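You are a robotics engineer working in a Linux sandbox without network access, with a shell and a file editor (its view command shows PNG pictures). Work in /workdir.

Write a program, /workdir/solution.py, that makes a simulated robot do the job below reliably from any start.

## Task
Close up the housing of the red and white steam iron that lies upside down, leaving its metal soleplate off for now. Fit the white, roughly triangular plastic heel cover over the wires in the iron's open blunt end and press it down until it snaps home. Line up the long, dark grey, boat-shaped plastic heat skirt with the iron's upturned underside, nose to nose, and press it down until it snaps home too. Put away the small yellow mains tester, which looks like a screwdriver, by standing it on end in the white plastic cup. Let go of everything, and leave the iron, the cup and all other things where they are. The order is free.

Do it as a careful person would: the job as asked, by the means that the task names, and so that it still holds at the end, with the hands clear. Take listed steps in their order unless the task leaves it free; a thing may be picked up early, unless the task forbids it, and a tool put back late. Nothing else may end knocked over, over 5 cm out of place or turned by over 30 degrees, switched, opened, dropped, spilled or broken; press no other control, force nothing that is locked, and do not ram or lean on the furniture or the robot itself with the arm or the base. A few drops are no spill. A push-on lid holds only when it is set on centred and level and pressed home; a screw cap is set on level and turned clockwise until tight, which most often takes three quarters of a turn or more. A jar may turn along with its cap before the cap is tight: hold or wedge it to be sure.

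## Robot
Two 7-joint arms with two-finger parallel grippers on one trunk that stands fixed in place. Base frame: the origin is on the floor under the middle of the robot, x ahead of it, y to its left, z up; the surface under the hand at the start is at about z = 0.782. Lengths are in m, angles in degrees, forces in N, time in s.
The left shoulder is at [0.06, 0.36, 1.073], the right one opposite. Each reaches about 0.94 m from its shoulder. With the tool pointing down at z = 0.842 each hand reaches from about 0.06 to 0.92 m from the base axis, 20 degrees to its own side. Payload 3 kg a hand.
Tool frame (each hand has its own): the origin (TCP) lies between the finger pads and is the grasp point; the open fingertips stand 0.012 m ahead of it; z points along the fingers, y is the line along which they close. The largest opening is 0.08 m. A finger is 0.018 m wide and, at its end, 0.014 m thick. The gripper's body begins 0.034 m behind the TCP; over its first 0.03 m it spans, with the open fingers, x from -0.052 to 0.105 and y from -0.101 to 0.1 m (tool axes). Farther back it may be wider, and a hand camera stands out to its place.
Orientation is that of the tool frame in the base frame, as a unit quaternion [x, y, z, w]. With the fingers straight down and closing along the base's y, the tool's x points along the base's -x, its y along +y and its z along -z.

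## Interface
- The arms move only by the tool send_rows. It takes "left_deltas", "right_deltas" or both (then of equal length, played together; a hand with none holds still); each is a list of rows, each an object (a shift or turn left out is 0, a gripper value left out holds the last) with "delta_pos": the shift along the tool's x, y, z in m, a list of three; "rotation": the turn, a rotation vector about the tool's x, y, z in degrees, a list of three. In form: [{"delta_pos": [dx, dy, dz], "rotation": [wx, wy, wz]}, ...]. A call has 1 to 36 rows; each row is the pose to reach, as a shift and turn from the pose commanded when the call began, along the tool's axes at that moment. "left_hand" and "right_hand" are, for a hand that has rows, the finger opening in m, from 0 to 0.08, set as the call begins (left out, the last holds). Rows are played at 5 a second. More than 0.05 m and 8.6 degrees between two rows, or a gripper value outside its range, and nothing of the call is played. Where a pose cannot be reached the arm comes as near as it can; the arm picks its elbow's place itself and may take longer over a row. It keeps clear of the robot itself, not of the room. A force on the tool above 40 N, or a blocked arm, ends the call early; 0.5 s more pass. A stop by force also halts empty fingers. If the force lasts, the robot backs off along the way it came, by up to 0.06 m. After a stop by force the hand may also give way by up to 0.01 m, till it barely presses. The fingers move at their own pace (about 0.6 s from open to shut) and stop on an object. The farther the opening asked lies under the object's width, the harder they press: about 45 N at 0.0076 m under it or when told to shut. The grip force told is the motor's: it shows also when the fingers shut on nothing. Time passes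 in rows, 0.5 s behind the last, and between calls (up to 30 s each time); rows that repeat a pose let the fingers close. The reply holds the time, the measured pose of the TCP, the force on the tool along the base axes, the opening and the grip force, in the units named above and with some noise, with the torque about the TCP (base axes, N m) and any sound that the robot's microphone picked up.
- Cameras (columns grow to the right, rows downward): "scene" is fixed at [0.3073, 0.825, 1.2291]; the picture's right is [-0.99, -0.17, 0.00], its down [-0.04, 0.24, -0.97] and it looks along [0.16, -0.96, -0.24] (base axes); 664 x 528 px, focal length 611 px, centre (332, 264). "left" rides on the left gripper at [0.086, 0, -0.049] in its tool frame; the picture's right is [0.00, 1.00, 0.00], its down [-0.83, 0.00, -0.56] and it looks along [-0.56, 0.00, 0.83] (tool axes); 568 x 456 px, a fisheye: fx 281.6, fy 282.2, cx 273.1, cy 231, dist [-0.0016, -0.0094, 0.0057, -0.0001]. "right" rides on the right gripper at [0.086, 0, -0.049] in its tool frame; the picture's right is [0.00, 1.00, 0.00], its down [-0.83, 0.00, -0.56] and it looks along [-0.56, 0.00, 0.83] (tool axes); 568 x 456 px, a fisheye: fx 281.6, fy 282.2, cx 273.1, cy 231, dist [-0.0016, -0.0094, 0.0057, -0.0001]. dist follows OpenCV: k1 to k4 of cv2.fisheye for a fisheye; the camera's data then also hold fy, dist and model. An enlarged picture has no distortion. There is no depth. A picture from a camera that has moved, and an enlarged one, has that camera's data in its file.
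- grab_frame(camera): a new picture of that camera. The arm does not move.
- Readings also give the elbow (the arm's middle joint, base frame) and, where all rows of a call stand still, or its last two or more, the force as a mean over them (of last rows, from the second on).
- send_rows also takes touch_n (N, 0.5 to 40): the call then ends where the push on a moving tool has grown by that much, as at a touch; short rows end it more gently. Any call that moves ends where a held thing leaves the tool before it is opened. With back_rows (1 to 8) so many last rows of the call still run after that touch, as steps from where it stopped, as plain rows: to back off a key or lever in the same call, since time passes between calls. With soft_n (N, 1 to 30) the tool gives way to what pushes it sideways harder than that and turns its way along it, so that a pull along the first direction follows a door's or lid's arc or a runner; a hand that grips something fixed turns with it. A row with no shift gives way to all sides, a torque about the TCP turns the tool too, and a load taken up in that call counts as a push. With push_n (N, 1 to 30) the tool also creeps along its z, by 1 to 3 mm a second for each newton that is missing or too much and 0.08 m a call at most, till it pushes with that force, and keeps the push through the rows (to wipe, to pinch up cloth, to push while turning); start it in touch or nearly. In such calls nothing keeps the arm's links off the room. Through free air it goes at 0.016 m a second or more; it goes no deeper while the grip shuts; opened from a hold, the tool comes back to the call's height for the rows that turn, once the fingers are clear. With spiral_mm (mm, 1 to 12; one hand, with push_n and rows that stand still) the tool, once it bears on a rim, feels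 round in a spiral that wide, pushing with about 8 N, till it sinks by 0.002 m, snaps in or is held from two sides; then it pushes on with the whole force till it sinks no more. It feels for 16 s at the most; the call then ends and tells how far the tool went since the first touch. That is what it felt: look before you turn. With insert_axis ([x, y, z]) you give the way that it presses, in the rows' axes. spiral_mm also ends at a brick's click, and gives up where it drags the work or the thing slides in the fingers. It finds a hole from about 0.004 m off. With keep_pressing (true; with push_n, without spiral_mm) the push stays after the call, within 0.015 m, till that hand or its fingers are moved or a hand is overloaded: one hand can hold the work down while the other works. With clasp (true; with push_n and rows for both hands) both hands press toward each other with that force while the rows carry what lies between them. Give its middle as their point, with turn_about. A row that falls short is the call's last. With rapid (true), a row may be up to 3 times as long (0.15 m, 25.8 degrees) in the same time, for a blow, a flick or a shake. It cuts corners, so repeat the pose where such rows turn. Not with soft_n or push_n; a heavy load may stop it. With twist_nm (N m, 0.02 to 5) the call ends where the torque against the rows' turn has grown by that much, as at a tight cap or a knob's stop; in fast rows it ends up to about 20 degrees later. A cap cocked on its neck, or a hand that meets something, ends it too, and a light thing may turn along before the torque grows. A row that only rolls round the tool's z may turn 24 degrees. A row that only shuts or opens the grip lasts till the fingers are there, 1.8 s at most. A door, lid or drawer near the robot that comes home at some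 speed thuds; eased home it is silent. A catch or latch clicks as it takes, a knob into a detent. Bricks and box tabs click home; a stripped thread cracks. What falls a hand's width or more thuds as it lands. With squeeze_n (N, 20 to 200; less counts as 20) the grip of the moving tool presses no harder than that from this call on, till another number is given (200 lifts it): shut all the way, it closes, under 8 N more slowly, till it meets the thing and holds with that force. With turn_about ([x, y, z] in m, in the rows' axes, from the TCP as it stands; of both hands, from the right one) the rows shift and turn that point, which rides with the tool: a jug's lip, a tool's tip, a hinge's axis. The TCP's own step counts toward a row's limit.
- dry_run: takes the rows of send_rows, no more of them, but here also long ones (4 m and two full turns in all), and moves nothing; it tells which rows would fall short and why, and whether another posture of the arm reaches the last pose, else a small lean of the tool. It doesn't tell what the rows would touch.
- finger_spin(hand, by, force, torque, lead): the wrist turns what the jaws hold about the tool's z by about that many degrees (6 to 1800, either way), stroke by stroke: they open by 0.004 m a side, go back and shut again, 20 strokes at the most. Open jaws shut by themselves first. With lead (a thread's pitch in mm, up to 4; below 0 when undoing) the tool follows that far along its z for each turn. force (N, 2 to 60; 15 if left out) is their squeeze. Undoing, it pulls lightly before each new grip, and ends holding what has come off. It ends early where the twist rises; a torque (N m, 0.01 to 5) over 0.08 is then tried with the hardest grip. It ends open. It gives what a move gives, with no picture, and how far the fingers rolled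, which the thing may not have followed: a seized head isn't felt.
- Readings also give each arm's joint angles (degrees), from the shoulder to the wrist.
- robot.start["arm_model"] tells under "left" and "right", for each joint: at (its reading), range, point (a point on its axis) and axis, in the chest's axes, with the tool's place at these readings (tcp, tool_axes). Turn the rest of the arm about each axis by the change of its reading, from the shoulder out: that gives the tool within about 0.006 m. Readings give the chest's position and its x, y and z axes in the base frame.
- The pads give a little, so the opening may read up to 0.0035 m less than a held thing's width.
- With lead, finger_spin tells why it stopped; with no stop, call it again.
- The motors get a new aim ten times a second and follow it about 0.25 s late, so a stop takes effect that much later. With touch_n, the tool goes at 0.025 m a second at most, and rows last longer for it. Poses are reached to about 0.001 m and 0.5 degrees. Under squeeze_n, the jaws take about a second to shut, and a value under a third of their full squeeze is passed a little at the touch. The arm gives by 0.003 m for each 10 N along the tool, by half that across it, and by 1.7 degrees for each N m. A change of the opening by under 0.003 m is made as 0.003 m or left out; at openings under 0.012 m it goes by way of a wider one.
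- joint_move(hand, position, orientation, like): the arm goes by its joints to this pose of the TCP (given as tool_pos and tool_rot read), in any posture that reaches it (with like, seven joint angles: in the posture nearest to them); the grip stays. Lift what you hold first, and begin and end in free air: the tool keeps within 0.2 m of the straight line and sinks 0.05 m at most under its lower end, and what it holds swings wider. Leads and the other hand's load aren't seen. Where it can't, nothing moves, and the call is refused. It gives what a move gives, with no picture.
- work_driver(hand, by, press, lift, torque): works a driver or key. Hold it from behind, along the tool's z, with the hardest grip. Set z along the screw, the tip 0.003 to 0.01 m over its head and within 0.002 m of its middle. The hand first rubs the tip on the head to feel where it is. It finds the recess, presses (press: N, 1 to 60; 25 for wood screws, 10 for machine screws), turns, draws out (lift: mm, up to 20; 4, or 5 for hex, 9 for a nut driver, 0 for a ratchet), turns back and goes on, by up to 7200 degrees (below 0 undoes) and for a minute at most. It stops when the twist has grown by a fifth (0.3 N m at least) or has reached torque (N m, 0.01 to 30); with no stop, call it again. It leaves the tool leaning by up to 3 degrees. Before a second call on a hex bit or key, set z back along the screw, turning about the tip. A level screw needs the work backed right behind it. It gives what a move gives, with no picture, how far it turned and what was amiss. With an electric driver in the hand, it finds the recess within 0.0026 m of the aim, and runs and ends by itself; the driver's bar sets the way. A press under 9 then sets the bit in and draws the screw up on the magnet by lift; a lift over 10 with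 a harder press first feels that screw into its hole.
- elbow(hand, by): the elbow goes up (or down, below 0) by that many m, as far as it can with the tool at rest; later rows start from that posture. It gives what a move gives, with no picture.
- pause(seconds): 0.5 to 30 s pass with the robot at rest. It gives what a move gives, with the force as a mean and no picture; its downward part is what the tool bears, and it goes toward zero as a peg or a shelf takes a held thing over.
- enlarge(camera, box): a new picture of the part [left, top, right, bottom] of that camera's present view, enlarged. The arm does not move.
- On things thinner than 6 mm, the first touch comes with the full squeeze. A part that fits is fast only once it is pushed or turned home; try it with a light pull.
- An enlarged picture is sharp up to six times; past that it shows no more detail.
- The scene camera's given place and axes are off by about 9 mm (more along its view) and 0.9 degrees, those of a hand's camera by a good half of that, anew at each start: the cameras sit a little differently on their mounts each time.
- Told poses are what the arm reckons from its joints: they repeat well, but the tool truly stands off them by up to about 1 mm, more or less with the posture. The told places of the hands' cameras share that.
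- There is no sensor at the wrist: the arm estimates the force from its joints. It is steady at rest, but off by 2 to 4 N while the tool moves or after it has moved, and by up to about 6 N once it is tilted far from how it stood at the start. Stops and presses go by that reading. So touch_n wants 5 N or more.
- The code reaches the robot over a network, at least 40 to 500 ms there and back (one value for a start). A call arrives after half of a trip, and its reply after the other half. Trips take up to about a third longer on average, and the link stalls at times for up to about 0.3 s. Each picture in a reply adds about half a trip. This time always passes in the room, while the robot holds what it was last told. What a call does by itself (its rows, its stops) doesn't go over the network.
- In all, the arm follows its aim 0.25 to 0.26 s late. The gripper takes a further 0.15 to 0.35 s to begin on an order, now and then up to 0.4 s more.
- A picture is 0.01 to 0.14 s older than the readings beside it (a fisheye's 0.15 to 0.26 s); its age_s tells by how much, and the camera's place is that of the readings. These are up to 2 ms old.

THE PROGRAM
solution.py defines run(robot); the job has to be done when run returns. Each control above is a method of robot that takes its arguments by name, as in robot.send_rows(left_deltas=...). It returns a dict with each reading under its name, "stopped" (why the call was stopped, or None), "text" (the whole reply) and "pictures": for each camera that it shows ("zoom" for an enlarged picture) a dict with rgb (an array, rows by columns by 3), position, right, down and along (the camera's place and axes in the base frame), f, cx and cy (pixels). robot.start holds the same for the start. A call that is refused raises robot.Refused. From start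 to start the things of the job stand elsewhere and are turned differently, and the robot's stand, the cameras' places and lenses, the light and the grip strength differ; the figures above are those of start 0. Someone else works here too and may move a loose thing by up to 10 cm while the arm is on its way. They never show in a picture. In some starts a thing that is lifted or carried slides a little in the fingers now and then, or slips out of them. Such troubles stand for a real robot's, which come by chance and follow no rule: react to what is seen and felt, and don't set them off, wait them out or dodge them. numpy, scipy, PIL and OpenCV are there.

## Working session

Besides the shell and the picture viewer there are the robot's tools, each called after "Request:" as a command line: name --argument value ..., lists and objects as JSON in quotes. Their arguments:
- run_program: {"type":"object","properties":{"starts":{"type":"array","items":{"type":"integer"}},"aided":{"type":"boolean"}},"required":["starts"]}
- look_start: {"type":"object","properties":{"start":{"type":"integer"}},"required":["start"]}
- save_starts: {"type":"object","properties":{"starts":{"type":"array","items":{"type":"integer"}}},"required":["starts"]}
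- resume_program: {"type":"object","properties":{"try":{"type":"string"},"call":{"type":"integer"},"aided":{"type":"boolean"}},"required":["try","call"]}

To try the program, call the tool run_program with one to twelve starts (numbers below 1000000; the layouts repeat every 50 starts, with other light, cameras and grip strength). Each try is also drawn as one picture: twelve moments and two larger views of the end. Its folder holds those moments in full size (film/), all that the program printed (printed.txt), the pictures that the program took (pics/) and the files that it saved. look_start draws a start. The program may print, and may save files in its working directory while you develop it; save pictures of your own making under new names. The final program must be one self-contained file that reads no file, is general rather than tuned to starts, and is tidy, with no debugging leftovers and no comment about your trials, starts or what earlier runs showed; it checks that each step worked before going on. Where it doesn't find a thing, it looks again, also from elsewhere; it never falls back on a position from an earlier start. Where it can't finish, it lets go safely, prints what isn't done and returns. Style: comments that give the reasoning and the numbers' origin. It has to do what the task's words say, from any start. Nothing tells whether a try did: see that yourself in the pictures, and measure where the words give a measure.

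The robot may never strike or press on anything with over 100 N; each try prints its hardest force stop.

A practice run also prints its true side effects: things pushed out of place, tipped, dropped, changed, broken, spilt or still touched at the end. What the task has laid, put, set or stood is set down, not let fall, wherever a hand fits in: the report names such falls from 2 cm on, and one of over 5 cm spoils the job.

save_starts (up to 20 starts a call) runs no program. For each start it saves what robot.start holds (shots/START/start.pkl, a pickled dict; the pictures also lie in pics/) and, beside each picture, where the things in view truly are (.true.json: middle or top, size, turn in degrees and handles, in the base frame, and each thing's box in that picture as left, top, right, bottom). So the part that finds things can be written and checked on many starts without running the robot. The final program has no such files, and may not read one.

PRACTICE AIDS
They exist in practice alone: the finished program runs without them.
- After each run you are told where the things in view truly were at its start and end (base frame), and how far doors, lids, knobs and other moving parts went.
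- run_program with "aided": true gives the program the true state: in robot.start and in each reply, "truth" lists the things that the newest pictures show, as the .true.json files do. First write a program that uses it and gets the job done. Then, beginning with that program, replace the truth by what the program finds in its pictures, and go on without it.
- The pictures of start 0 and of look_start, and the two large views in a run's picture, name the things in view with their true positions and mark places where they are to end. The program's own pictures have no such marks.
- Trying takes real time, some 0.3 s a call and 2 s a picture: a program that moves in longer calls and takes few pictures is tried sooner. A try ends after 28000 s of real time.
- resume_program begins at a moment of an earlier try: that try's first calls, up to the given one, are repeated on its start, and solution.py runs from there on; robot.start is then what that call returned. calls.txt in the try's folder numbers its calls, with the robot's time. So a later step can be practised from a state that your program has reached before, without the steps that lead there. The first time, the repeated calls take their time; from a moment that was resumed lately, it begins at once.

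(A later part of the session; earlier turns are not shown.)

```bash
cd /workdir; cat src/p3.py
```

```text
# -------------------------------------------------------------------------------------------------------- cameras

# The hand camera in the tool frame (z along its view, y down its picture), from the robot's description.
MOUNT = axes((-0.5621, 0, 0.8271), (-0.8271, 0, -0.5621), (0.086, 0, -0.049))
# Heights of the table and of the board on which the iron lies.
TABLE, BOARD = 0.782, 0.806
# An edge counts half where the logarithm of the colour changes by this much a pixel, a few times the grain.
FAINT = 0.03


class View:
    """One picture of a hand camera, with the pose and the lens of that camera."""

    def __init__(self, picture, tool, hand):
        self.rgb, self.tool, self.hand = picture['rgb'], tool, hand
        self.T = self.told = axes(picture['along'], picture['down'], place(tool @ MOUNT))
        self.focal = np.array([picture['f'], picture.get('fy', picture['f'])])
        self.centre = np.array([picture['cx'], picture['cy']])
        self.dist = picture['dist'] if picture.get('model') == 'fisheye' else None

    def correct(self, error):
        """Allow for the mount's shift and turn (tool axes) and for the offset of the whole arm (base axes)."""
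        turned = self.tool @ spin(error[3:6]) @ inverse(self.tool) @ self.told
        self.T = pose(turned[:3, :3], place(self.told) + self.tool[:3, :3] @ error[:3] + error[6:])
        return self

    @property
    def eye(self):
        return place(self.T)

    def colours(self):
        """Brightness, redness and yellowness as logarithms, whose steps do not depend on light or colour cast."""
        r, g, b = np.log(cv2.GaussianBlur(self.rgb.astype(np.float32), (0, 0), 0.7) + 12).transpose(2, 0, 1)
        return np.dstack([(r + g + b) / 3, r - g, (r + g) / 2 - b])

    def bend(self, theta):
        return np.polyval(np.r_[self.dist[::-1], 1.0], theta * theta)

    def project(self, points):
        p = (points - self.eye) @ self.T[:3, :3]
        if self.dist is None:
            scale = 1 / np.maximum(p[..., 2], 1e-4)
        else:
            off_axis = np.hypot(p[..., 0], p[..., 1]) + 1e-12
            theta = np.arctan2(off_axis, p[..., 2])
            scale = theta * self.bend(theta) / off_axis
        return self.centre + self.focal * p[..., :2] * scale[..., None]

    def rays(self, pixels):
        """Directions, in the base frame, of pixels of a whole (fisheye) picture."""
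        flat = (pixels - self.centre) / self.focal
        bent = theta = np.linalg.norm(flat, axis=-1, keepdims=True) + 1e-12
        for _ in range(4):
            theta = bent / self.bend(theta)
        return np.concatenate([flat / bent * np.sin(theta), np.cos(theta)], -1) @ self.T[:3, :3].T

    def inside(self, pixels, margin=6):
        return ((pixels > margin) & (pixels < np.array(self.rgb.shape[1::-1]) - 1 - margin)).all(-1)


def viewpoint(eye, target, right):
    """The tool pose that puts the camera at eye, looking at target, with about this direction as its right."""
    along = unit(np.subtract(target, eye))
    return axes(along, np.cross(along, right), eye) @ inverse(MOUNT)


def grid(xs, ys, z):
    x, y = np.meshgrid(xs, ys)
    return np.stack([x, y, np.full_like(x, z)], -1)


def sample(image, pixels, interpolation=cv2.INTER_LINEAR):
    return cv2.remap(image, pixels.astype(np.float32), None, interpolation, borderMode=cv2.BORDER_REPLICATE)


def keypoints(view, cell=0.0008):
    """SIFT points, taken in a plan view of the bench so that they look alike from all sides."""
    plane = grid(np.arange(0.35, 1.0, cell), np.arange(-0.35, 0.3, cell), BOARD)
    pixels = view.project(plane)
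    plan = sample(cv2.cvtColor(view.rgb, cv2.COLOR_RGB2GRAY), pixels, cv2.INTER_CUBIC)
    mask = cv2.erode(view.inside(pixels).astype(np.uint8), np.ones((15, 15)))
    found, codes = cv2.SIFT_create(2500, contrastThreshold=0.02).detectAndCompute(cv2.createCLAHE(2.0).apply(plan), mask)
    offsets = np.array([(*k.pt, 0) for k in found]).reshape(-1, 3) * cell
    return view.project(plane[0, 0] + offsets), codes


def ray_gaps(a, b, pixels_a, pixels_b):
    """By how much the rays of matched pixels miss each other, and at what height they pass."""
    ray_a, ray_b = a.rays(pixels_a), b.rays(pixels_b)
    normal, base = np.cross(ray_a, ray_b), b.eye - a.eye
    sine = np.linalg.norm(normal, axis=1) + 1e-9
    reach = np.sum(np.cross(base, ray_b) * normal, 1) / sine ** 2
    return normal @ base / sine, a.eye[2] + reach * ray_a[:, 2]


def calibrate(views):
    """Find both mounts' errors, and the left arm's offset from the right, that make the views' rays meet.

    The mounts are told only to about 5 mm and half a degree, while the parts must be set to within 2 mm.
    Returns the errors by hand, as View.correct takes them, and the median gap that is left between rays.
    """
    keys = [(view, *keypoints(view)) for view in views]
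    keys = [key for key in keys if len(key[1]) > 20]
    pairs = []
    for i, (a, points_a, codes_a) in enumerate(keys):
        for b, points_b, codes_b in keys[:i]:
            clear = [m for m, second in cv2.BFMatcher().knnMatch(codes_a, codes_b, k=2)
                     if m.distance < 0.75 * second.distance]
            in_a, in_b = points_a[[m.queryIdx for m in clear]], points_b[[m.trainIdx for m in clear]]
            gap, height = ray_gaps(a, b, in_a, in_b)
            plausible = (np.abs(gap) < 0.03) & (np.abs(height - BOARD) < 0.11)
            if plausible.sum() > 5:
                pairs.append((a, b, in_a[plausible], in_b[plausible]))

    def by_hand(x):
        return {'left': x[:9], 'right': np.r_[x[9:], 0, 0, 0]}

    def misfit(x):
        for view in views:
            view.correct(by_hand(x)[view.hand])
        return np.concatenate([ray_gaps(*pair)[0] * 1000 for pair in pairs] + [x / 0.02])

    x = np.zeros(15)
    for tolerance in (3, 1, 0.4):  # mm: false matches lose their weight step by step
        x = least_squares(misfit, x, loss='cauchy', f_scale=tolerance, x_scale=0.01).x
    return by_hand(x), np.median(np.abs(misfit(x))) / 1000 if pairs else np.inf


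# ------------------------------------------------------------------------------------- finding models in pictures

def outline(model, eye):
    """For each piece of a placed model: where it shows from this eye, which way is left of it, and if it shows."""
    sight = unit(model[:, POINT] - eye)
    left = np.cross(model[:, TANGENT], sight)
    sine = np.linalg.norm(left, axis=1) + 1e-9
    left /= sine[:, None]
    # Cones wider than a half space belong to outlines, and are measured square to the edge.
    limit = model[:, CONE] * np.where(model[:, CONE] < 0, sine, 1)
    shows = (-np.sum(model[:, FACING] * sight, 1) >= limit) & (sine > 0.4)
    return model[:, POINT] + left * model[:, RADIUS, None], left, shows


def edge_field(view, step, blur):
    """The picture's edges as complex numbers of size 0 to 1 that point uphill (for ANY: at twice the angle)."""
    image = (view.colours @ np.float32(step))[..., None] if any(step) else view.colours
    down, right = np.gradient(image, axis=(0, 1))
    slope, power = right + 1j * down, np.sum(right ** 2 + down ** 2, 2) + FAINT ** 2
    field = slope[..., 0] / np.sqrt(power) if any(step) else np.sum(slope ** 2, 2) / power
    return cv2.GaussianBlur(np.dstack([field.real, field.imag]), (0, 0), blur)


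def search(model, start, plane, views, span, turns, cell):
    """Slide the model from start by up to span in plane's x and y, at all these turns about plane's z.

    Returns the three poses at which the most edges of the pictures run along the model's.
    """
    model = placed(inverse(plane) @ start, model)
    steps, border = int(span / cell), int(np.linalg.norm(model[:, :2], axis=1).max() / cell) + 6
    ticks, size = cell * np.arange(-steps - border, steps + border + 1), 2 * steps + 1

    @functools.cache
    def fields(step):
        return [edge_field(v, step, 0.6 * cell * v.focal[0] / np.linalg.norm(v.eye - place(start))) for v in views]

    @functools.cache
    def layer(height):
        """For each view: the pixels of one layer of cells, and how they move along the plane's three axes."""
        points, seen = apply(plane, grid(ticks, ticks, height * cell)), []
        for view in views:
            pixels = view.project(points)
            moves = [(view.project(points + 1e-4 * axis) - pixels) @ (1, 1j) for axis in plane[:3, :3].T]
            seen.append((pixels, np.complex64(moves)))
        return seen

    @functools.cache
    def edges(height, step):
        return [sample(field, pixels).view(np.complex64)[..., 0] * view.inside(pixels)
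                for view, field, (pixels, _) in zip(views, fields(step), layer(height))]

    @functools.cache
    def support(height, step, tangent, shown):
        """How well the views in which it shows bear out such a piece of edge, for each cell of its layer."""
        total = 0
        for found, (_, moves), shows in zip(edges(height, step), layer(height), shown):
            if shows:
                undo = 1j * np.tensordot(np.float32(tangent), moves, 1).conj()  # turns the piece's left to angle 0
                total = total + (found * (undo / (np.abs(undo) + 1e-9)) ** (1 if any(step) else 2)).real
        return total

    eyes = apply(inverse(plane), [view.eye for view in views])
    score = np.zeros((len(turns), size, size), np.float32)
    for total, degrees in zip(score, turns):
        turned = placed(turn('z', degrees), model)
        shown = np.transpose([outline(turned, eye)[2] for eye in eyes])
        cells = np.round(outline(turned, eyes.mean(0))[0] / cell).astype(int) + (border, border, 0)
        for piece, (i, j, height), shows in zip(turned, cells, shown):
            if shows.any():
                tangent = tuple(np.round(piece[TANGENT] * 4))  # rounded, so that pieces share their maps
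                total += support(height, tuple(piece[STEP]), tangent, tuple(shows))[j:j + size, i:i + size]
    peaks = np.argwhere(score == maximum_filter(score, 7))
    peaks = peaks[np.argsort(-score[tuple(peaks.T)])[:3]]
    return [plane @ shift((i - steps) * cell, (j - steps) * cell) @ turn('z', turns[t]) @ inverse(plane) @ start
            for t, j, i in peaks]


def probe(view, model, reach):
    """Look for the picture's edge within about reach to the left and right of each piece of a placed model.

    Returns, for the pieces that show: their points, their left, the edge's offset, its strength (0 to 1), and the
    offset's uncertainty (0.3 mm for the model and half a pixel for the picture).
    """
    points, left, shows = outline(model, view.eye)
    shows &= view.inside(view.project(points))
    if not shows.any():
        return None
    model, points, left = model[shows], points[shows], left[shows]
    pixel = np.linalg.norm(points - view.eye, axis=1, keepdims=True) / view.focal[0]
    width = np.maximum(reach / pixel, 1.2)
    count = int(4 * width.max()) + 3
    offsets = np.arange(-count, count + 1) / 2
    lines = points[:, None] + (left * pixel)[:, None] * offsets[:, None]
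    along = (model[:, TANGENT] * pixel)[:, None]
    profile = np.mean([sample(view.colours, view.project(lines + k * along)) for k in (-1.5, 0, 1.5)], 0)
    slope = (profile[:, 3:-1] - profile[:, 1:-3]) / 2 + (profile[:, 4:] - profile[:, :-4]) / 4
    slope = np.where(model[:, STEP].any(1)[:, None], np.einsum('ijk,ik->ij', slope, model[:, STEP]),
                     np.linalg.norm(slope, axis=2))
    before, peak, after, offsets = slope[:, :-2], slope[:, 1:-1], slope[:, 2:], offsets[3:-3]
    is_edge = (peak >= before) & (peak > after) & (peak > 0)
    strength = np.where(is_edge, (1 + peak) * peak ** 2 / (peak ** 2 + FAINT ** 2), 0)
    best = np.argmax(strength * np.exp(-0.5 * (offsets / width) ** 2), 1)
    before, peak, after, strength = (a[np.arange(len(best)), best] for a in (before, peak, after, strength))
    vertex = np.clip((before - after) / np.minimum(before - 2 * peak + after, -1e-9), -1, 1) / 4
    pixel = pixel[:, 0]
    return points, left, (offsets[best] + vertex) * pixel, np.minimum(strength, 1), np.hypot(0.0003, pixel / 2)


def refine(bodies, views, hand=None):
    """Fit bodies, each a model, a rough pose and its slack, to the same views.

    The slack says how far the pose may be off: three shifts and three turns (radians) in the body's own axes.
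    Arms stand off their readings by about a millimetre, so each view may shift as a whole, except those of the hand
    that is going to act. Returns the poses and, for each, the share of its edges that the pictures bear out.
    """
    poses, first = [body[1] for body in bodies], 6 * len(bodies)
    slack = np.concatenate([body[2] for body in bodies] + [[0.0002 if v.hand == hand else 0.0015] * 3 for v in views])
    total = np.zeros(len(slack))
    for reach in (0.003, 0.002, 0.0012, 0.0007, 0.0005):
        hits = []
        for k, (model, _, _) in enumerate(bodies):
            for i, view in enumerate(views):
                own = slice(first + 3 * i, first + 3 * i + 3)
                T = shift(*total[own]) @ poses[k]
                if hit := probe(view, placed(T, model), reach):
                    points, left, *measured = hit
                    local = left @ T[:3, :3]
                    effect = np.zeros((len(points), len(slack)))
                    effect[:, 6 * k:6 * k + 6] = np.c_[local, np.cross(apply(inverse(T), points), local)]
                    effect[:, own] = left
                    hits.append((np.full(len(points), k), effect, *measured))
        if not hits:
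            return poses, np.zeros(len(bodies))
        owner, effect, offset, strength, noise = map(np.concatenate, zip(*hits))
        change = np.zeros(len(slack))
        for _ in range(5):
            # Pieces that disagree with the rest lose their weight. Neighbours err alike, so four count as one.
            outlying = 1 + ((offset - effect @ change) / np.maximum(noise, reach / 2)) ** 2
            weighted = effect.T * strength / (2 * noise * outlying) ** 2
            change = np.linalg.solve(weighted @ effect + np.diag(slack ** -2), weighted @ offset - total / slack ** 2)
        total += change
        poses = [T @ shift(*step[:3]) @ spin(step[3:]) for T, step in zip(poses, change[:first].reshape(-1, 6))]
    borne_out = strength * np.exp(-0.5 * ((offset - effect @ change) / noise) ** 2)
    return poses, np.array([borne_out[owner == k].sum() / max(20, np.sum(owner == k)) for k in range(len(bodies))])


def best_fit(model, guesses, slack, views, hand=None):
    """Refine each guess; return the best pose and its share of edges borne out."""
    fits = [refine([(model, guess, slack)], views, hand) for guess in guesses]
    poses, shares = max(fits, key=lambda fit: fit[1][0])
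    return poses[0], shares[0]
```

```bash
cd /workdir; cat src/p4.py
```

```text
# ----------------------------------------------------------------------------------------------------------- arms

# Fingers straight down, closing along y, with the camera toward the robot. This turn is its own inverse.
DOWN = turn('y', 180)
# A hand at this height clears the iron, the tallest thing on the bench, by 0.1 m.
CRUISE = 1.06
# The force reading is off by up to 4 N in motion, so a touch has to be stronger than that.
TOUCH = 7


class Setback(Exception):
    """A step has not gone as it should, and has to be begun again."""


class Link:
    """The robot's controls, with the newest readings and a count of the snaps that were heard."""

    def __init__(self, robot):
        self.robot, self.readings, self.snaps = robot, dict(robot.start), 0
        self.arms = Arm(self, 'left'), Arm(self, 'right')

    def call(self, control, **arguments):
        try:
            reply = getattr(self.robot, control)(**arguments)
        except self.robot.Refused as why:
            raise Setback(f'{control} was refused: {why}') from None
        self.readings.update(reply)
        self.snaps += 'snap' in reply['text']
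        return reply


class Arm:
    """One arm with its gripper and camera. Its poses are in the calibrated frame that both arms share."""

    def __init__(self, link, name):
        self.link, self.name = link, name
        self.side = 1 if name == 'left' else -1
        self.error = np.zeros(9)
        self.lens = link.readings['pictures'].get(name)
        self.load = None  # the thing in the fingers,
        self.grip = None  # the tool's pose in that thing's frame,
        self.span = None  # and the opening at which it was gripped

    def reading(self, what):
        return self.link.readings[f'{self.name}_{what}']

    @property
    def told(self):
        return pose(Rotation.from_quat(self.reading('tool_rot')).as_matrix(), self.reading('tool_pos'))

    @property
    def pose(self):
        return shift(*self.error[6:]) @ self.told

    @property
    def load_pose(self):
        return self.pose @ inverse(self.grip)

    def twist(self, T):
        """Split an orientation into the wrist's twist from the middle of its range (degrees) and the tool's lean.

        The last joint turns 166 degrees each way from a heading of 64 degrees toward the other arm. Paths are laid
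        in these terms, so that they never try to go round through the joint's stop.
        """
        T = turn('z', 64 * self.side) @ T @ DOWN
        _, _, z, w = Rotation.from_matrix(T[:3, :3]).as_quat()
        twist = (np.degrees(2 * np.arctan2(z, w)) + 180) % 360 - 180
        return twist, rotvec(turn('z', -twist) @ T)

    def path(self, waypoints, step):
        """Poses from here through the waypoints, no more than step and 8.3 degrees (a row's limit: 8.6) apart."""
        poses, a = [], self.pose
        for b in waypoints:
            (twist_a, lean_a), (twist_b, lean_b) = self.twist(a), self.twist(b)

            def between(t):
                heading = twist_a + t * (twist_b - twist_a) - 64 * self.side
                return (shift(*place(a) + t * (place(b) - place(a))) @ turn('z', heading)
                        @ spin(lean_a + t * (lean_b - lean_a)) @ DOWN)

            degrees = 10 * max(angle(between(t), between(t + 0.1)) for t in (0, 0.45, 0.9))
            count = int(max(np.linalg.norm(place(b) - place(a)) / step, degrees / 8.3)) + 1
            poses += [between(t) for t in np.arange(1, count + 1) / count]
            a = b
        return poses

    def rows(self, start, poses):
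        steps = [inverse(start) @ T for T in poses]
        return {f'{self.name}_deltas': [{'delta_pos': place(T).tolist(), 'rotation': np.degrees(rotvec(T)).tolist()}
                                        for T in steps]}

    def send(self, start, poses, width=None, touch=None):
        """Play poses as rows, and check that the load is still there. Returns why the call stopped, if it did."""
        options = {key: value for key, value in ((f'{self.name}_hand', width), ('touch_n', touch)) if value is not None}
        stopped = self.link.call('send_rows', **self.rows(start, poses), **options)['stopped']
        for arm in self.link.arms:
            arm.check_load()
        return stopped

    def check_load(self):
        told_so = f'({self.name} hand): the held thing left' in self.link.readings['text']
        if self.load and (told_so or self.reading('width') < self.span / 2):
            thing, thing.pose, thing.astray, self.load = self.load, self.load_pose, True, None
            raise Setback(f'the {thing.name} slipped out of the {self.name} hand')

    def move(self, *waypoints, step=0.04, width=None, touch=None):
        """Go through the waypoints. Returns whether it ended early at a touch, which only touch allows."""
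        start, poses = self.pose, self.path(waypoints, step) + [waypoints[-1]] * 2
        for first in range(0, len(poses), 36):
            part = poses[first:first + 36]
            if stopped := self.send(start, part, width, touch):
                if touch:
                    return True
                raise Setback(f'the {self.name} arm was {stopped}')
            start, width = part[-1], None
        if not near(self.pose, waypoints[-1], 0.008, 4):
            raise Setback(f'the {self.name} arm fell short of its goal')
        return False

    def flight(self, goal):
        """Waypoints to a goal: straight if it is close by, else over everything."""
        if near(self.pose, goal, 0.04, 15):
            return [goal]
        return [shift(z=max(0, CRUISE - T[2, 3])) @ T for T in (self.pose, goal)] + [goal]

    def fly(self, goal, width=None):
        if width is not None or not near(self.pose, goal, 0.002, 1):
            self.move(*self.flight(goal), width=width)

    def reaches(self, goal):
        if abs(self.twist(goal)[0]) > 155:
            return False
        poses = self.path(self.flight(goal), 0.1)
        poses = poses[::-int(np.ceil(len(poses) / 36))][::-1]
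        return 'short by' not in self.link.call('dry_run', **self.rows(self.pose, poses))['text']

    def park(self):
        """Go high up in front of its own shoulder, out of the other arm's way."""
        self.fly(shift(0.55, 0.42 * self.side, 1.15) @ turn('z', -64 * self.side) @ DOWN)

    def carry(self, *poses, **options):
        """Like move, with the waypoints given for the load."""
        return self.move(*(T @ self.grip for T in poses), **options)

    def set_fingers(self, width):
        """Five rows at rest cover the gripper's delay and its travel."""
        self.send(self.pose, [self.pose] * 5, width=width)

    def close_on(self, thing, thickness, opening):
        """Grip the thing where the hand now is, and check by the opening that it holds the part that was meant."""
        self.set_fingers(0.0)
        if not thickness[0] <= self.reading('width') <= thickness[1]:
            self.set_fingers(opening)
            raise Setback(f'the {self.name} hand missed the {thing.name}')
        self.load, self.grip, self.span = thing, inverse(thing.pose) @ self.pose, self.reading('width')

    def release(self, opening):
        self.load.pose, self.load = self.load_pose, None
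        self.set_fingers(opening)

    def press_home(self):
        """Press straight down in steps of 2 mm until a snap is heard; then ease off. Returns whether it snapped.

        Push fits take 30 N at the most. The arm gives by about a millimetre for each newton here, so the steps
        raise the force gently, and the way that the tool has not followed is what has to be taken back.
        """
        snaps, top, sent = self.link.snaps, self.pose[2, 3], 0.0
        while self.link.snaps == snaps and self.reading('wrist_force')[2] < 32 and sent < 0.045:
            if self.send(self.pose, [mm(z=-2) @ self.pose] * 2):
                return self.link.snaps > snaps
            sent += 0.002
        self.send(self.pose, [shift(z=sent - (top - self.pose[2, 3])) @ self.pose] * 3)
        return self.link.snaps > snaps

    def look(self, target=None, radius=None):
        """Take a picture: the whole view, or an enlargement of what lies within radius of the target."""
        if target is None or self.lens is None:
            picture = self.lens = self.link.call('grab_frame', camera=self.name)['pictures'][self.name]
        else:
            whole = View(self.lens, self.told, self.name)
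            whole.T = self.pose @ MOUNT
            middle = whole.project(np.asarray(target))
            half = whole.focal[0] * np.arctan(radius / np.linalg.norm(target - whole.eye))
            box = np.clip([middle - half, middle + half], 0, np.array(whole.rgb.shape[1::-1]) - 1)
            picture = self.link.call('enlarge', camera=self.name, box=box.astype(int).ravel().tolist())['pictures']['zoom']
        return View(picture, self.told, self.name).correct(self.error)

    def watch(self, frame, eye):
        """Put the camera at eye (mm in frame), facing frame's origin, with the hand above it, clear of the bench."""
        eye = apply(frame, np.array(eye) / 1000)
        self.fly(viewpoint(eye, place(frame), np.cross(UP, place(frame) - eye)))
```

```bash
cd /workdir; cat src/p5.py
```

```text
# -------------------------------------------------------------------------------------------------------- the job

# Where the two parts sit on the housing once they are home, measured in pictures of the closed iron.
SKIRT_SEAT = mm(18.7, 1, 61) @ turn('z', 0.3)
COVER_SEAT = mm(-147, 0, 2) @ turn('y', 90)

# Grips, as tool poses in the frames of the things. The iron lies near the end of the arms' reach, so the hand works
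# on it leaning toward its left flank, which faces the robot.
# The skirt is too wide for the jaws, but has an upright tab of 2.5 x 22 x 21 mm at its rear end.
TAB_GRIP = mm(-121, 5, 23.5) @ turn('x', -35) @ turn('z', 90) @ DOWN
# Shut fingertips press on its floor here, inside the rim that bears it, so that it does not tip.
SKIRT_PRESS = mm(-65, 20, 26) @ turn('x', -45) @ turn('z', 90) @ DOWN
# The cover goes on upright, held from above by its bar. No grip from the table gives that, so the left hand picks
# it up and hands it over: by the wall if it lies hollow side up, else across its tapering end.
BAR_GRIP = mm(-56, 2, 0) @ turn('y', -90) @ turn('x', -25) @ turn('z', 90) @ DOWN
WALL_GRIPS = [mm(15, -37 * side, 8) @ turn('z', 20 * side + half_turn) @ DOWN for half_turn in (0, 180) for side in (1, -1)]
TAPER_GRIPS = [mm(36, 0, -7.5) @ turn('z', half_turn) for half_turn in (180, 0)]
# It is handed over above the bare mat, tip down, with the gripped side toward the left arm.
HANDOVER = shift(0.56, 0.04, 0.92) @ turn('z', 75) @ turn('y', 70)
HANDOVER_BY_WALL, HANDOVER_BY_TAPER = HANDOVER @ turn('z', 15), HANDOVER @ turn('z', -15) @ turn('x', 180)
# The tester is taken at the end of its handle, with the fingertips 2 mm over the table. The hand leans toward that
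# end, so that it still comes from above when the tester is upright.
HANDLE_GRIPS = [mm(-56, 0, 8.8) @ turn('y', -12) @ turn('z', half_turn) @ DOWN for half_turn in (180, 0)]

# Slack for refine. A thing at rest is level; one in the fingers can slide and turn only in the plane of the pads.
RESTING = np.array([0.02, 0.02, 0.001, 0.002, 0.002, 0.2])
FREE = np.array([0.02, 0.02, 0.02, 0.1, 0.1, 0.2])
BY_TAB = np.array([0.001, 0.004, 0.004, 0.006, 0.02, 0.01])
BY_WALL = np.array([0.004, 0.0015, 0.004, 0.015, 0.05, 0.03])
BY_BAR = np.array([0.004, 0.004, 0.001, 0.01, 0.01, 0.05])
BY_HANDLE = np.array([0.01, 0.001, 0.01, 0.001, 0.1, 0.02])
KNOWN = np.array([0.0005, 0.0005, 0.001, 0.005, 0.005, 0.005])
# A right fit bears out 0.5 to 0.95 of a model's edges, a wrong one under 0.35.
ENOUGH = 0.4
# The tester's yellowness is 0.7 and more; the board and the brass parts stay under 0.5.
YELLOW = 0.55
# Eye, target and heading of the right camera's views of the bench; the left takes their mirror images.
# The wide range of headings is what tells an error of the mount from a shift of the scene.
SURVEY = [((0.42, -0.08, 1.15), (0.48, -0.03, 0.78), 0), ((0.45, -0.10, 1.00), (0.78, -0.06, 0.82), 0),
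          ((0.60, 0.09, 1.12), (0.64, -0.03, 0.80), -50), ((0.64, -0.30, 1.10), (0.68, -0.03, 0.80), 90),
          ((0.78, -0.10, 1.20), (0.64, -0.04, 0.80), 140), ((0.80, -0.08, 1.22), (0.86, -0.05, 0.85), 140)]
# The bench is searched in squares round these points, since which edges show depends on where a thing lies.
PATCHES = [(x, y) for y in (0, -0.36, 0.36) for x in (0.44, 0.86)]
# Points on the gripper's body and camera, in the tool frame.
HAND = np.vstack([grid((-0.035, 0.0, 0.035), np.linspace(-0.1, 0.1, 9), z).reshape(-1, 3) for z in (-0.034, -0.08)]
                 + [grid((0.065, 0.105), (-0.025, 0.025), z).reshape(-1, 3) for z in (-0.034, -0.07)])


class Thing:
    """Something to be found: its model, the heights at which its origin can rest, and what is known of it."""

    def __init__(self, name, model, heights, turns=range(0, 360, 4)):
        self.name, self.model, self.heights, self.turns = name, model, heights, turns
        self.pose = None     # where it was last known to be
        self.astray = False  # whether it has since fallen or been moved
        self.home = None     # where it was first picked up


def yellowness(view, points):
    pixels = view.project(points)
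    return sample(view.colours[..., 2], pixels[None])[0] * view.inside(pixels)


class Job:
    def __init__(self, robot):
        self.link = Link(robot)
        self.left, self.right = self.link.arms
        self.housing = Thing('iron', HOUSING, [BOARD + 0.061])
        self.skirt = Thing('heat skirt', SKIRT, [BOARD + 0.122, BOARD, TABLE])
        self.cover = Thing('heel cover', COVER[len(HOLLOW):], [TABLE + 0.0075, BOARD + 0.0075])
        self.tester = Thing('mains tester', TESTER, [TABLE + 0.0065, BOARD + 0.0065])
        self.cup = Thing('cup', CUP, [TABLE], turns=[0])
        self.overview = []

    # ---- finding things

    def other(self, arm):
        return self.right if arm is self.left else self.left

    def sweep(self, arm):
        """Look the bench over with one arm, while the other keeps out of the way."""
        self.other(arm).park()
        views, mirror = [], np.array([1, -arm.side, 1])
        for eye, target, heading in SURVEY:
            goal = viewpoint(mirror * eye, mirror * target, turn('z', -arm.side * heading)[:3, 1])
            (arm.move if views else arm.fly)(goal)
            views.append(arm.look())
        return views

    def survey(self):
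        self.overview += self.sweep(self.left) + self.sweep(self.right)
        errors, gap = calibrate(self.overview)
        if gap > 0.0012:  # the arms' own errors leave gaps of about 0.5 mm
            raise Setback('the cameras could not be calibrated')
        self.left.error, self.right.error = errors['left'], errors['right']

    def spot(self, thing, views, middles, span, hand=None, enough=ENOUGH):
        """Search the views for the thing at rest within span of the middles. Returns whether it is there."""
        found, share = None, enough
        for height, (x, y, *_) in itertools.product(thing.heights, middles):
            start = shift(x, y, height)
            guesses = search(thing.model, start, start, views, span, thing.turns, 0.003 if span < 0.2 else 0.004)
            if thing is self.tester:  # so small a shape is matched by clutter too, so its colour has to be right
                core = np.outer(np.linspace(-0.06, 0.035, 20), (1, 0, 0))
                guesses = [T for T in guesses if max(np.median(yellowness(v, apply(T, core))) for v in views) > YELLOW]
                guesses = guesses[:1]
            if guesses and (fit := best_fit(thing.model, guesses, RESTING, views, hand))[1] > share:
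                found, share = fit
            if share > enough + 0.13:
                break
        if found is not None:
            self.note(thing, found, views, hand)
        return found is not None

    def note(self, thing, found, views, hand):
        """Take note of a thing's pose. The cover's outline is the same either way up, so its hollow has to show."""
        if thing is self.cover:
            found = found if found[2, 2] > 0 else found @ turn('x', 180)
            if best_fit(HOLLOW, [found], KNOWN, views, hand)[1] < 0.3:
                found = best_fit(COVER, [found @ turn('x', 180)], RESTING, views, hand)[0]
        thing.pose, thing.astray = found, False

    def find(self, thing):
        """Look for a thing whose place is not known: where it was last seen, and then all over the bench."""
        def spotted(views):
            # Seen from afar and from all sides, less of a model is borne out; a closer look always follows.
            return self.spot(thing, views, PATCHES, 0.22, enough=0.3)

        if thing.astray:
            x, y, _ = place(thing.pose)
            arm = self.left if y > -0.05 else self.right
            self.other(arm).park()
            for aside, heading in ((0, 0), (0.08, 60), (-0.08, -60)):
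                arm.fly(shift(min(x, 0.72), y + aside, CRUISE + 0.02) @ turn('z', heading) @ DOWN, width=0.08)
                if self.spot(thing, [arm.look((x, y, BOARD), 0.25)], [(x, y)], 0.18, arm.name):
                    return
        elif thing.pose is not None or spotted(self.overview):
            return
        if not (spotted(self.sweep(self.left)) or spotted(self.sweep(self.right))):
            raise Setback(f'the {thing.name} is not to be seen')

    def track(self, thing, views, hand):
        """Follow a resting thing that has probably stayed where it was, but may have been shifted by 0.1 m."""
        found, share = best_fit(thing.model, [thing.pose], RESTING, views, hand)
        if share < 0.7:
            guesses = search(thing.model, thing.pose, thing.pose, views, 0.012, range(-6, 7, 2), 0.003)
            found, share = best_fit(thing.model, [found] + guesses, RESTING, views, hand)
        if share > 0.5:
            self.note(thing, found, views, hand)
        elif not self.spot(thing, views, [place(thing.pose)], 0.13, hand):
            thing.astray = True
            raise Setback(f'the {thing.name} is no longer where it was')

    def see_in_hand(self, arm, model, slack, views, hand):
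        """Measure how the load sits in the fingers, in which it may have slid by up to 25 mm."""
        pads = arm.pose @ turn('x', 90)
        guesses = [arm.load_pose] + search(model, arm.load_pose, pads, views, 0.025, range(-24, 25, 3), 0.002)
        found, share = best_fit(model, guesses, slack, views, hand)
        arm.check_load()
        if share < 0.3:
            raise Setback(f'the {arm.load.name} does not show in the {arm.name} hand')
        arm.load.pose, arm.grip = found, inverse(found) @ arm.pose

    def iron_views(self):
        """Pictures of the iron and of the right hand's work on it, from that hand and from the flank."""
        nose, hand = apply(self.housing.pose, (0.13, 0, 0)), place(self.right.pose)
        return [self.right.look(), self.left.look((nose + hand) / 2, np.linalg.norm(nose - hand) / 2 + 0.03)]

    def see_iron(self, part, model, slack):
        """Measure the housing and a part in the same two pictures, so that the cameras' errors drop out of their
        relative pose. Returns the part's pose on the housing."""
        views = self.iron_views()
        self.track(self.housing, views, 'right')
        if self.right.load:
            self.see_in_hand(self.right, model, slack, views, 'right')
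        else:
            self.track(part, views, 'right')
        (self.housing.pose, part.pose), _ = refine(
            [(self.housing.model, self.housing.pose, RESTING), (model, part.pose, slack)], views, 'right')
        if self.right.load:
            self.right.grip = inverse(part.pose) @ self.right.pose
        return inverse(self.housing.pose) @ part.pose

    def holds_fast(self):
        """Try the part in the right hand with a light pull: lift it by 6 mm, and see if the iron comes along."""
        right, model = self.right, self.housing.model
        low, lying = right.pose, best_fit(model, [self.housing.pose], FREE, self.iron_views(), 'right')[0]
        right.move(shift(z=0.006) @ low, step=0.002)
        now = best_fit(model, [lying, right.pose @ inverse(low) @ lying], FREE, self.iron_views(), 'right')[0]
        fast = (inverse(now) @ right.pose)[2, 3] - (inverse(lying) @ low)[2, 3] < 0.003
        if fast:
            right.move(low, step=0.002)
        return fast

    def watch_iron(self):
        self.left.watch(self.housing.pose @ mm(z=20), (100, 290, 70))

    # ---- picking up and putting down

    def has_room(self, tool):
        """Whether the gripper's body keeps 10 mm from the cup and the iron."""
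        points = apply(tool, HAND)
        if self.cup.pose is not None:
            x, y, z = apply(inverse(self.cup.pose), points).T
            if np.any((np.hypot(x, y) < 0.047) & (z < 0.11)):
                return False
        if self.housing.pose is not None:
            return not np.any(np.all(np.abs(apply(inverse(self.housing.pose), points)) < (0.155, 0.07, 0.085), 1))
        return True

    def pick(self, thing, choices):
        """Pick a thing up in the first way that is possible, and return the arm and the grip that were used.

        choices() lists the ways for the thing as it now lies: arm, grip, opening, and the thickness to expect.
        """
        self.find(thing)
        for _ in range(4):
            for arm, grip, opening, thickness in choices():
                if thing is self.skirt or self.has_room(thing.pose @ grip):
                    self.other(arm).park()
                    if arm.reaches(thing.pose @ grip):
                        break
            else:
                raise Setback(f'no hand can get at the {thing.name}')
            for height in (0.14, 0.04):
                before = thing.pose
                above = shift(z=height) @ before @ grip
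                arm.move(*arm.flight(above) if height > 0.1 else [above], width=opening)
                self.track(thing, [arm.look()], arm.name)
                if not near(before, thing.pose, height / 5, 8):
                    break
            else:
                break
        else:
            raise Setback(f'the {thing.name} does not stay put')
        goal = thing.pose @ grip
        arm.move(shift(z=0.03) @ goal, goal, step=0.01, touch=TOUCH)
        if not near(arm.pose, goal, 0.004):
            raise Setback(f'something is in the way at the {thing.name}')
        arm.close_on(thing, thickness, opening)
        if thing.home is None:
            thing.home = thing.pose
        return arm, grip

    def put_down(self, arm, where):
        """Set the load down by touch with its frame at where, let go, and withdraw."""
        goal = where @ arm.grip
        above = shift(z=0.025) @ goal
        arm.move(*([above] if near(arm.pose, goal, 0.06, 15) else arm.flight(above)))
        arm.move(shift(z=-0.003) @ goal, step=0.005, touch=TOUCH)
        arm.release(min(arm.span + 0.016, 0.08))
        arm.move(shift(z=0.05) @ arm.pose, step=0.02)

    # ---- heat skirt

    def lay_skirt(self):
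        """Lift the skirt by its tab and lay it on its seat. Sliding it there would drag the housing along."""
        right = self.right
        self.pick(self.skirt, lambda: [(right, TAB_GRIP, 0.02, (0.0015, 0.005))])
        self.watch_iron()
        rise = max(0.012, (self.housing.pose @ SKIRT_SEAT)[2, 3] + 0.012 - self.skirt.pose[2, 3])
        right.move(shift(z=rise) @ right.pose, step=0.005)
        for gap in (12, 4, 4, 4):
            right.carry(self.housing.pose @ mm(z=gap) @ SKIRT_SEAT, step=0.01)
            seen = self.see_iron(self.skirt, SKIRT, FREE)
            if not near(right.grip, TAB_GRIP, 0.007, 6):
                raise Setback('the heat skirt has slid in the fingers')
            if gap == 4 and near(seen, mm(z=gap) @ SKIRT_SEAT, 0.001, 0.7):
                break
        # Unsnapped, it rests 1 mm over its seat. Going by touch would make the leaning hand give way sideways.
        right.carry(self.housing.pose @ mm(z=1) @ SKIRT_SEAT, step=0.002)
        right.release(0.015)
        right.move(shift(z=0.03) @ right.pose, step=0.01)

    def fit_skirt(self):
        self.find(self.housing)
        self.lay_skirt()
        if not near(self.see_iron(self.skirt, SKIRT, FREE), mm(z=1) @ SKIRT_SEAT, 0.0025, 1.5):
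            raise Setback('the heat skirt lies off its seat')
        goal = self.housing.pose @ SKIRT_SEAT @ SKIRT_PRESS
        self.right.move(shift(z=0.03) @ goal, width=0.0)
        self.right.move(goal, step=0.005)
        if not self.right.press_home():
            raise Setback('the heat skirt did not snap home')
        self.housing.model = np.vstack([HOUSING, placed(SKIRT_SEAT, SKIRT)])

    # ---- heel cover

    def cover_choices(self):
        if self.cover.pose[2, 2] > 0:
            return [(arm, grip, 0.022, (0.002, 0.007)) for arm in (self.left, self.right) for grip in WALL_GRIPS]
        return [(arm, grip, 0.08, (0.055, 0.076)) for arm in (self.left, self.right) for grip in TAPER_GRIPS]

    def take_cover(self):
        """Get the cover into the right hand, held by its bar."""
        left, right = self.left, self.right
        arm, grip = self.pick(self.cover, self.cover_choices)
        by_wall = self.cover.pose[2, 2] > 0
        shown = HANDOVER_BY_WALL if by_wall else HANDOVER_BY_TAPER
        lying = left.load_pose
        left.carry(shift(z=0.005) @ lying, shift(z=0.02) @ lying, shift(z=0.1) @ lying, shown)
        right.fly(shown @ BAR_GRIP @ shift(z=-0.09), width=0.04)
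        self.see_in_hand(left, COVER, BY_WALL if by_wall else FREE / 4, [right.look(), left.look()], 'right')
        goal = self.cover.pose @ BAR_GRIP
        right.move(goal @ shift(z=-0.04), goal, step=0.015)
        right.close_on(self.cover, (0.011, 0.017), 0.04)
        left.release(0.022 if by_wall else 0.08)
        left.move(left.pose @ shift(z=-0.12), step=0.03)

    def upright(self, x, y, z):
        """The cover's pose when it is turned as on its seat and stands this far (mm, iron's axes) off it."""
        return self.housing.pose @ mm(x, y, z) @ COVER_SEAT

    def fit_cover(self):
        left, right = self.left, self.right
        self.find(self.housing)
        self.take_cover()
        self.see_in_hand(right, COVER, BY_BAR, [right.look(), left.look(place(right.load_pose), 0.09)], 'right')
        right.carry(shift(z=0.01) @ right.load_pose, self.upright(-33, 200, 55))
        self.watch_iron()
        self.see_iron(self.cover, COVER, BY_BAR)
        right.carry(self.upright(-25, 0, 50), self.upright(-23, 0, 38))
        self.see_iron(self.cover, COVER, BY_BAR)
        right.carry(self.upright(-9, 0, 28), self.upright(-8, 0, 8), step=0.01)
        self.see_iron(self.cover, COVER, BY_BAR)
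        right.carry(self.upright(-8, 0, 8), self.upright(1, 0, 7), self.upright(1, 0, 2), step=0.002)
        if not right.press_home():
            raise Setback('the heel cover did not snap home')
        right.release(0.025)

    # ---- mains tester

    def tester_in_cup(self):
        """Whether both cameras see yellow in the same place just over the cup's rim."""
        ticks = np.arange(-0.05, 0.05, 0.002)
        points = apply(self.cup.pose, grid(ticks, ticks, 0.108)).reshape(-1, 3)
        views = [self.right.look(), self.left.look(apply(self.cup.pose, (0, 0, 0.09)), 0.13)]
        return np.sum(np.all([yellowness(view, points) > YELLOW for view in views], 0)) > 8

    def stand_tester(self):
        left, right = self.left, self.right
        self.find(self.cup)
        self.pick(self.tester, lambda: [(right, grip, 0.03, (0.009, 0.016)) for grip in HANDLE_GRIPS])
        left.watch(shift(*place(self.cup.pose)) @ mm(z=130), (40, 280, 100))

        def standing(height, lean=0):
            """Blade down, its tip so high over the cup's floor, the hand on the far side of the cup."""
            return (shift(*place(self.cup.pose)) @ turn('z', -30) @ shift(x=0.01, z=0.003 + height) @ turn('x', lean)
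                    @ turn('y', 90) @ mm(-66))

        lying = right.load_pose
        right.carry(shift(z=0.005) @ lying, shift(z=0.02) @ lying, shift(z=0.16) @ lying, standing(0.12))
        views = [right.look(), left.look(apply(self.cup.pose, (0, 0, 0.13)), 0.17)]
        self.track(self.cup, views[1:], 'left')
        self.see_in_hand(right, TESTER, BY_HANDLE, views, 'right')
        right.carry(standing(0.12), standing(0.02), standing(0.012, 10), step=0.02)
        right.carry(standing(-0.01, 10), step=0.002, touch=5)
        right.release(0.04)
        right.move(right.pose @ shift(z=-0.06), step=0.01)
        if not self.tester_in_cup():
            self.tester.astray = True
            raise Setback('the mains tester does not show in the cup')

    # ---- the whole

    def withdraw(self):
        """Put down what is held, back both hands out along their fingers, and park them."""
        for arm in (self.left, self.right):
            if arm.load:
                self.put_down(arm, arm.load.home)
            if arm.pose[2, 3] < CRUISE:
                arm.move(arm.pose @ shift(z=-0.04), step=0.01)
            arm.park()

    def attempt(self, task, tries):
        for _ in range(tries):
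            try:
                task()
                self.withdraw()
                return True
            except Setback as trouble:
                print(f'Setback: {trouble}.')
                self.withdraw()
        return False


def run(robot):
    job = Job(robot)
    job.survey()
    for task, tries in ((job.fit_skirt, 6), (job.fit_cover, 8), (job.stand_tester, 6)):
        if not job.attempt(task, tries):
            print('not done', task.__name__)
```

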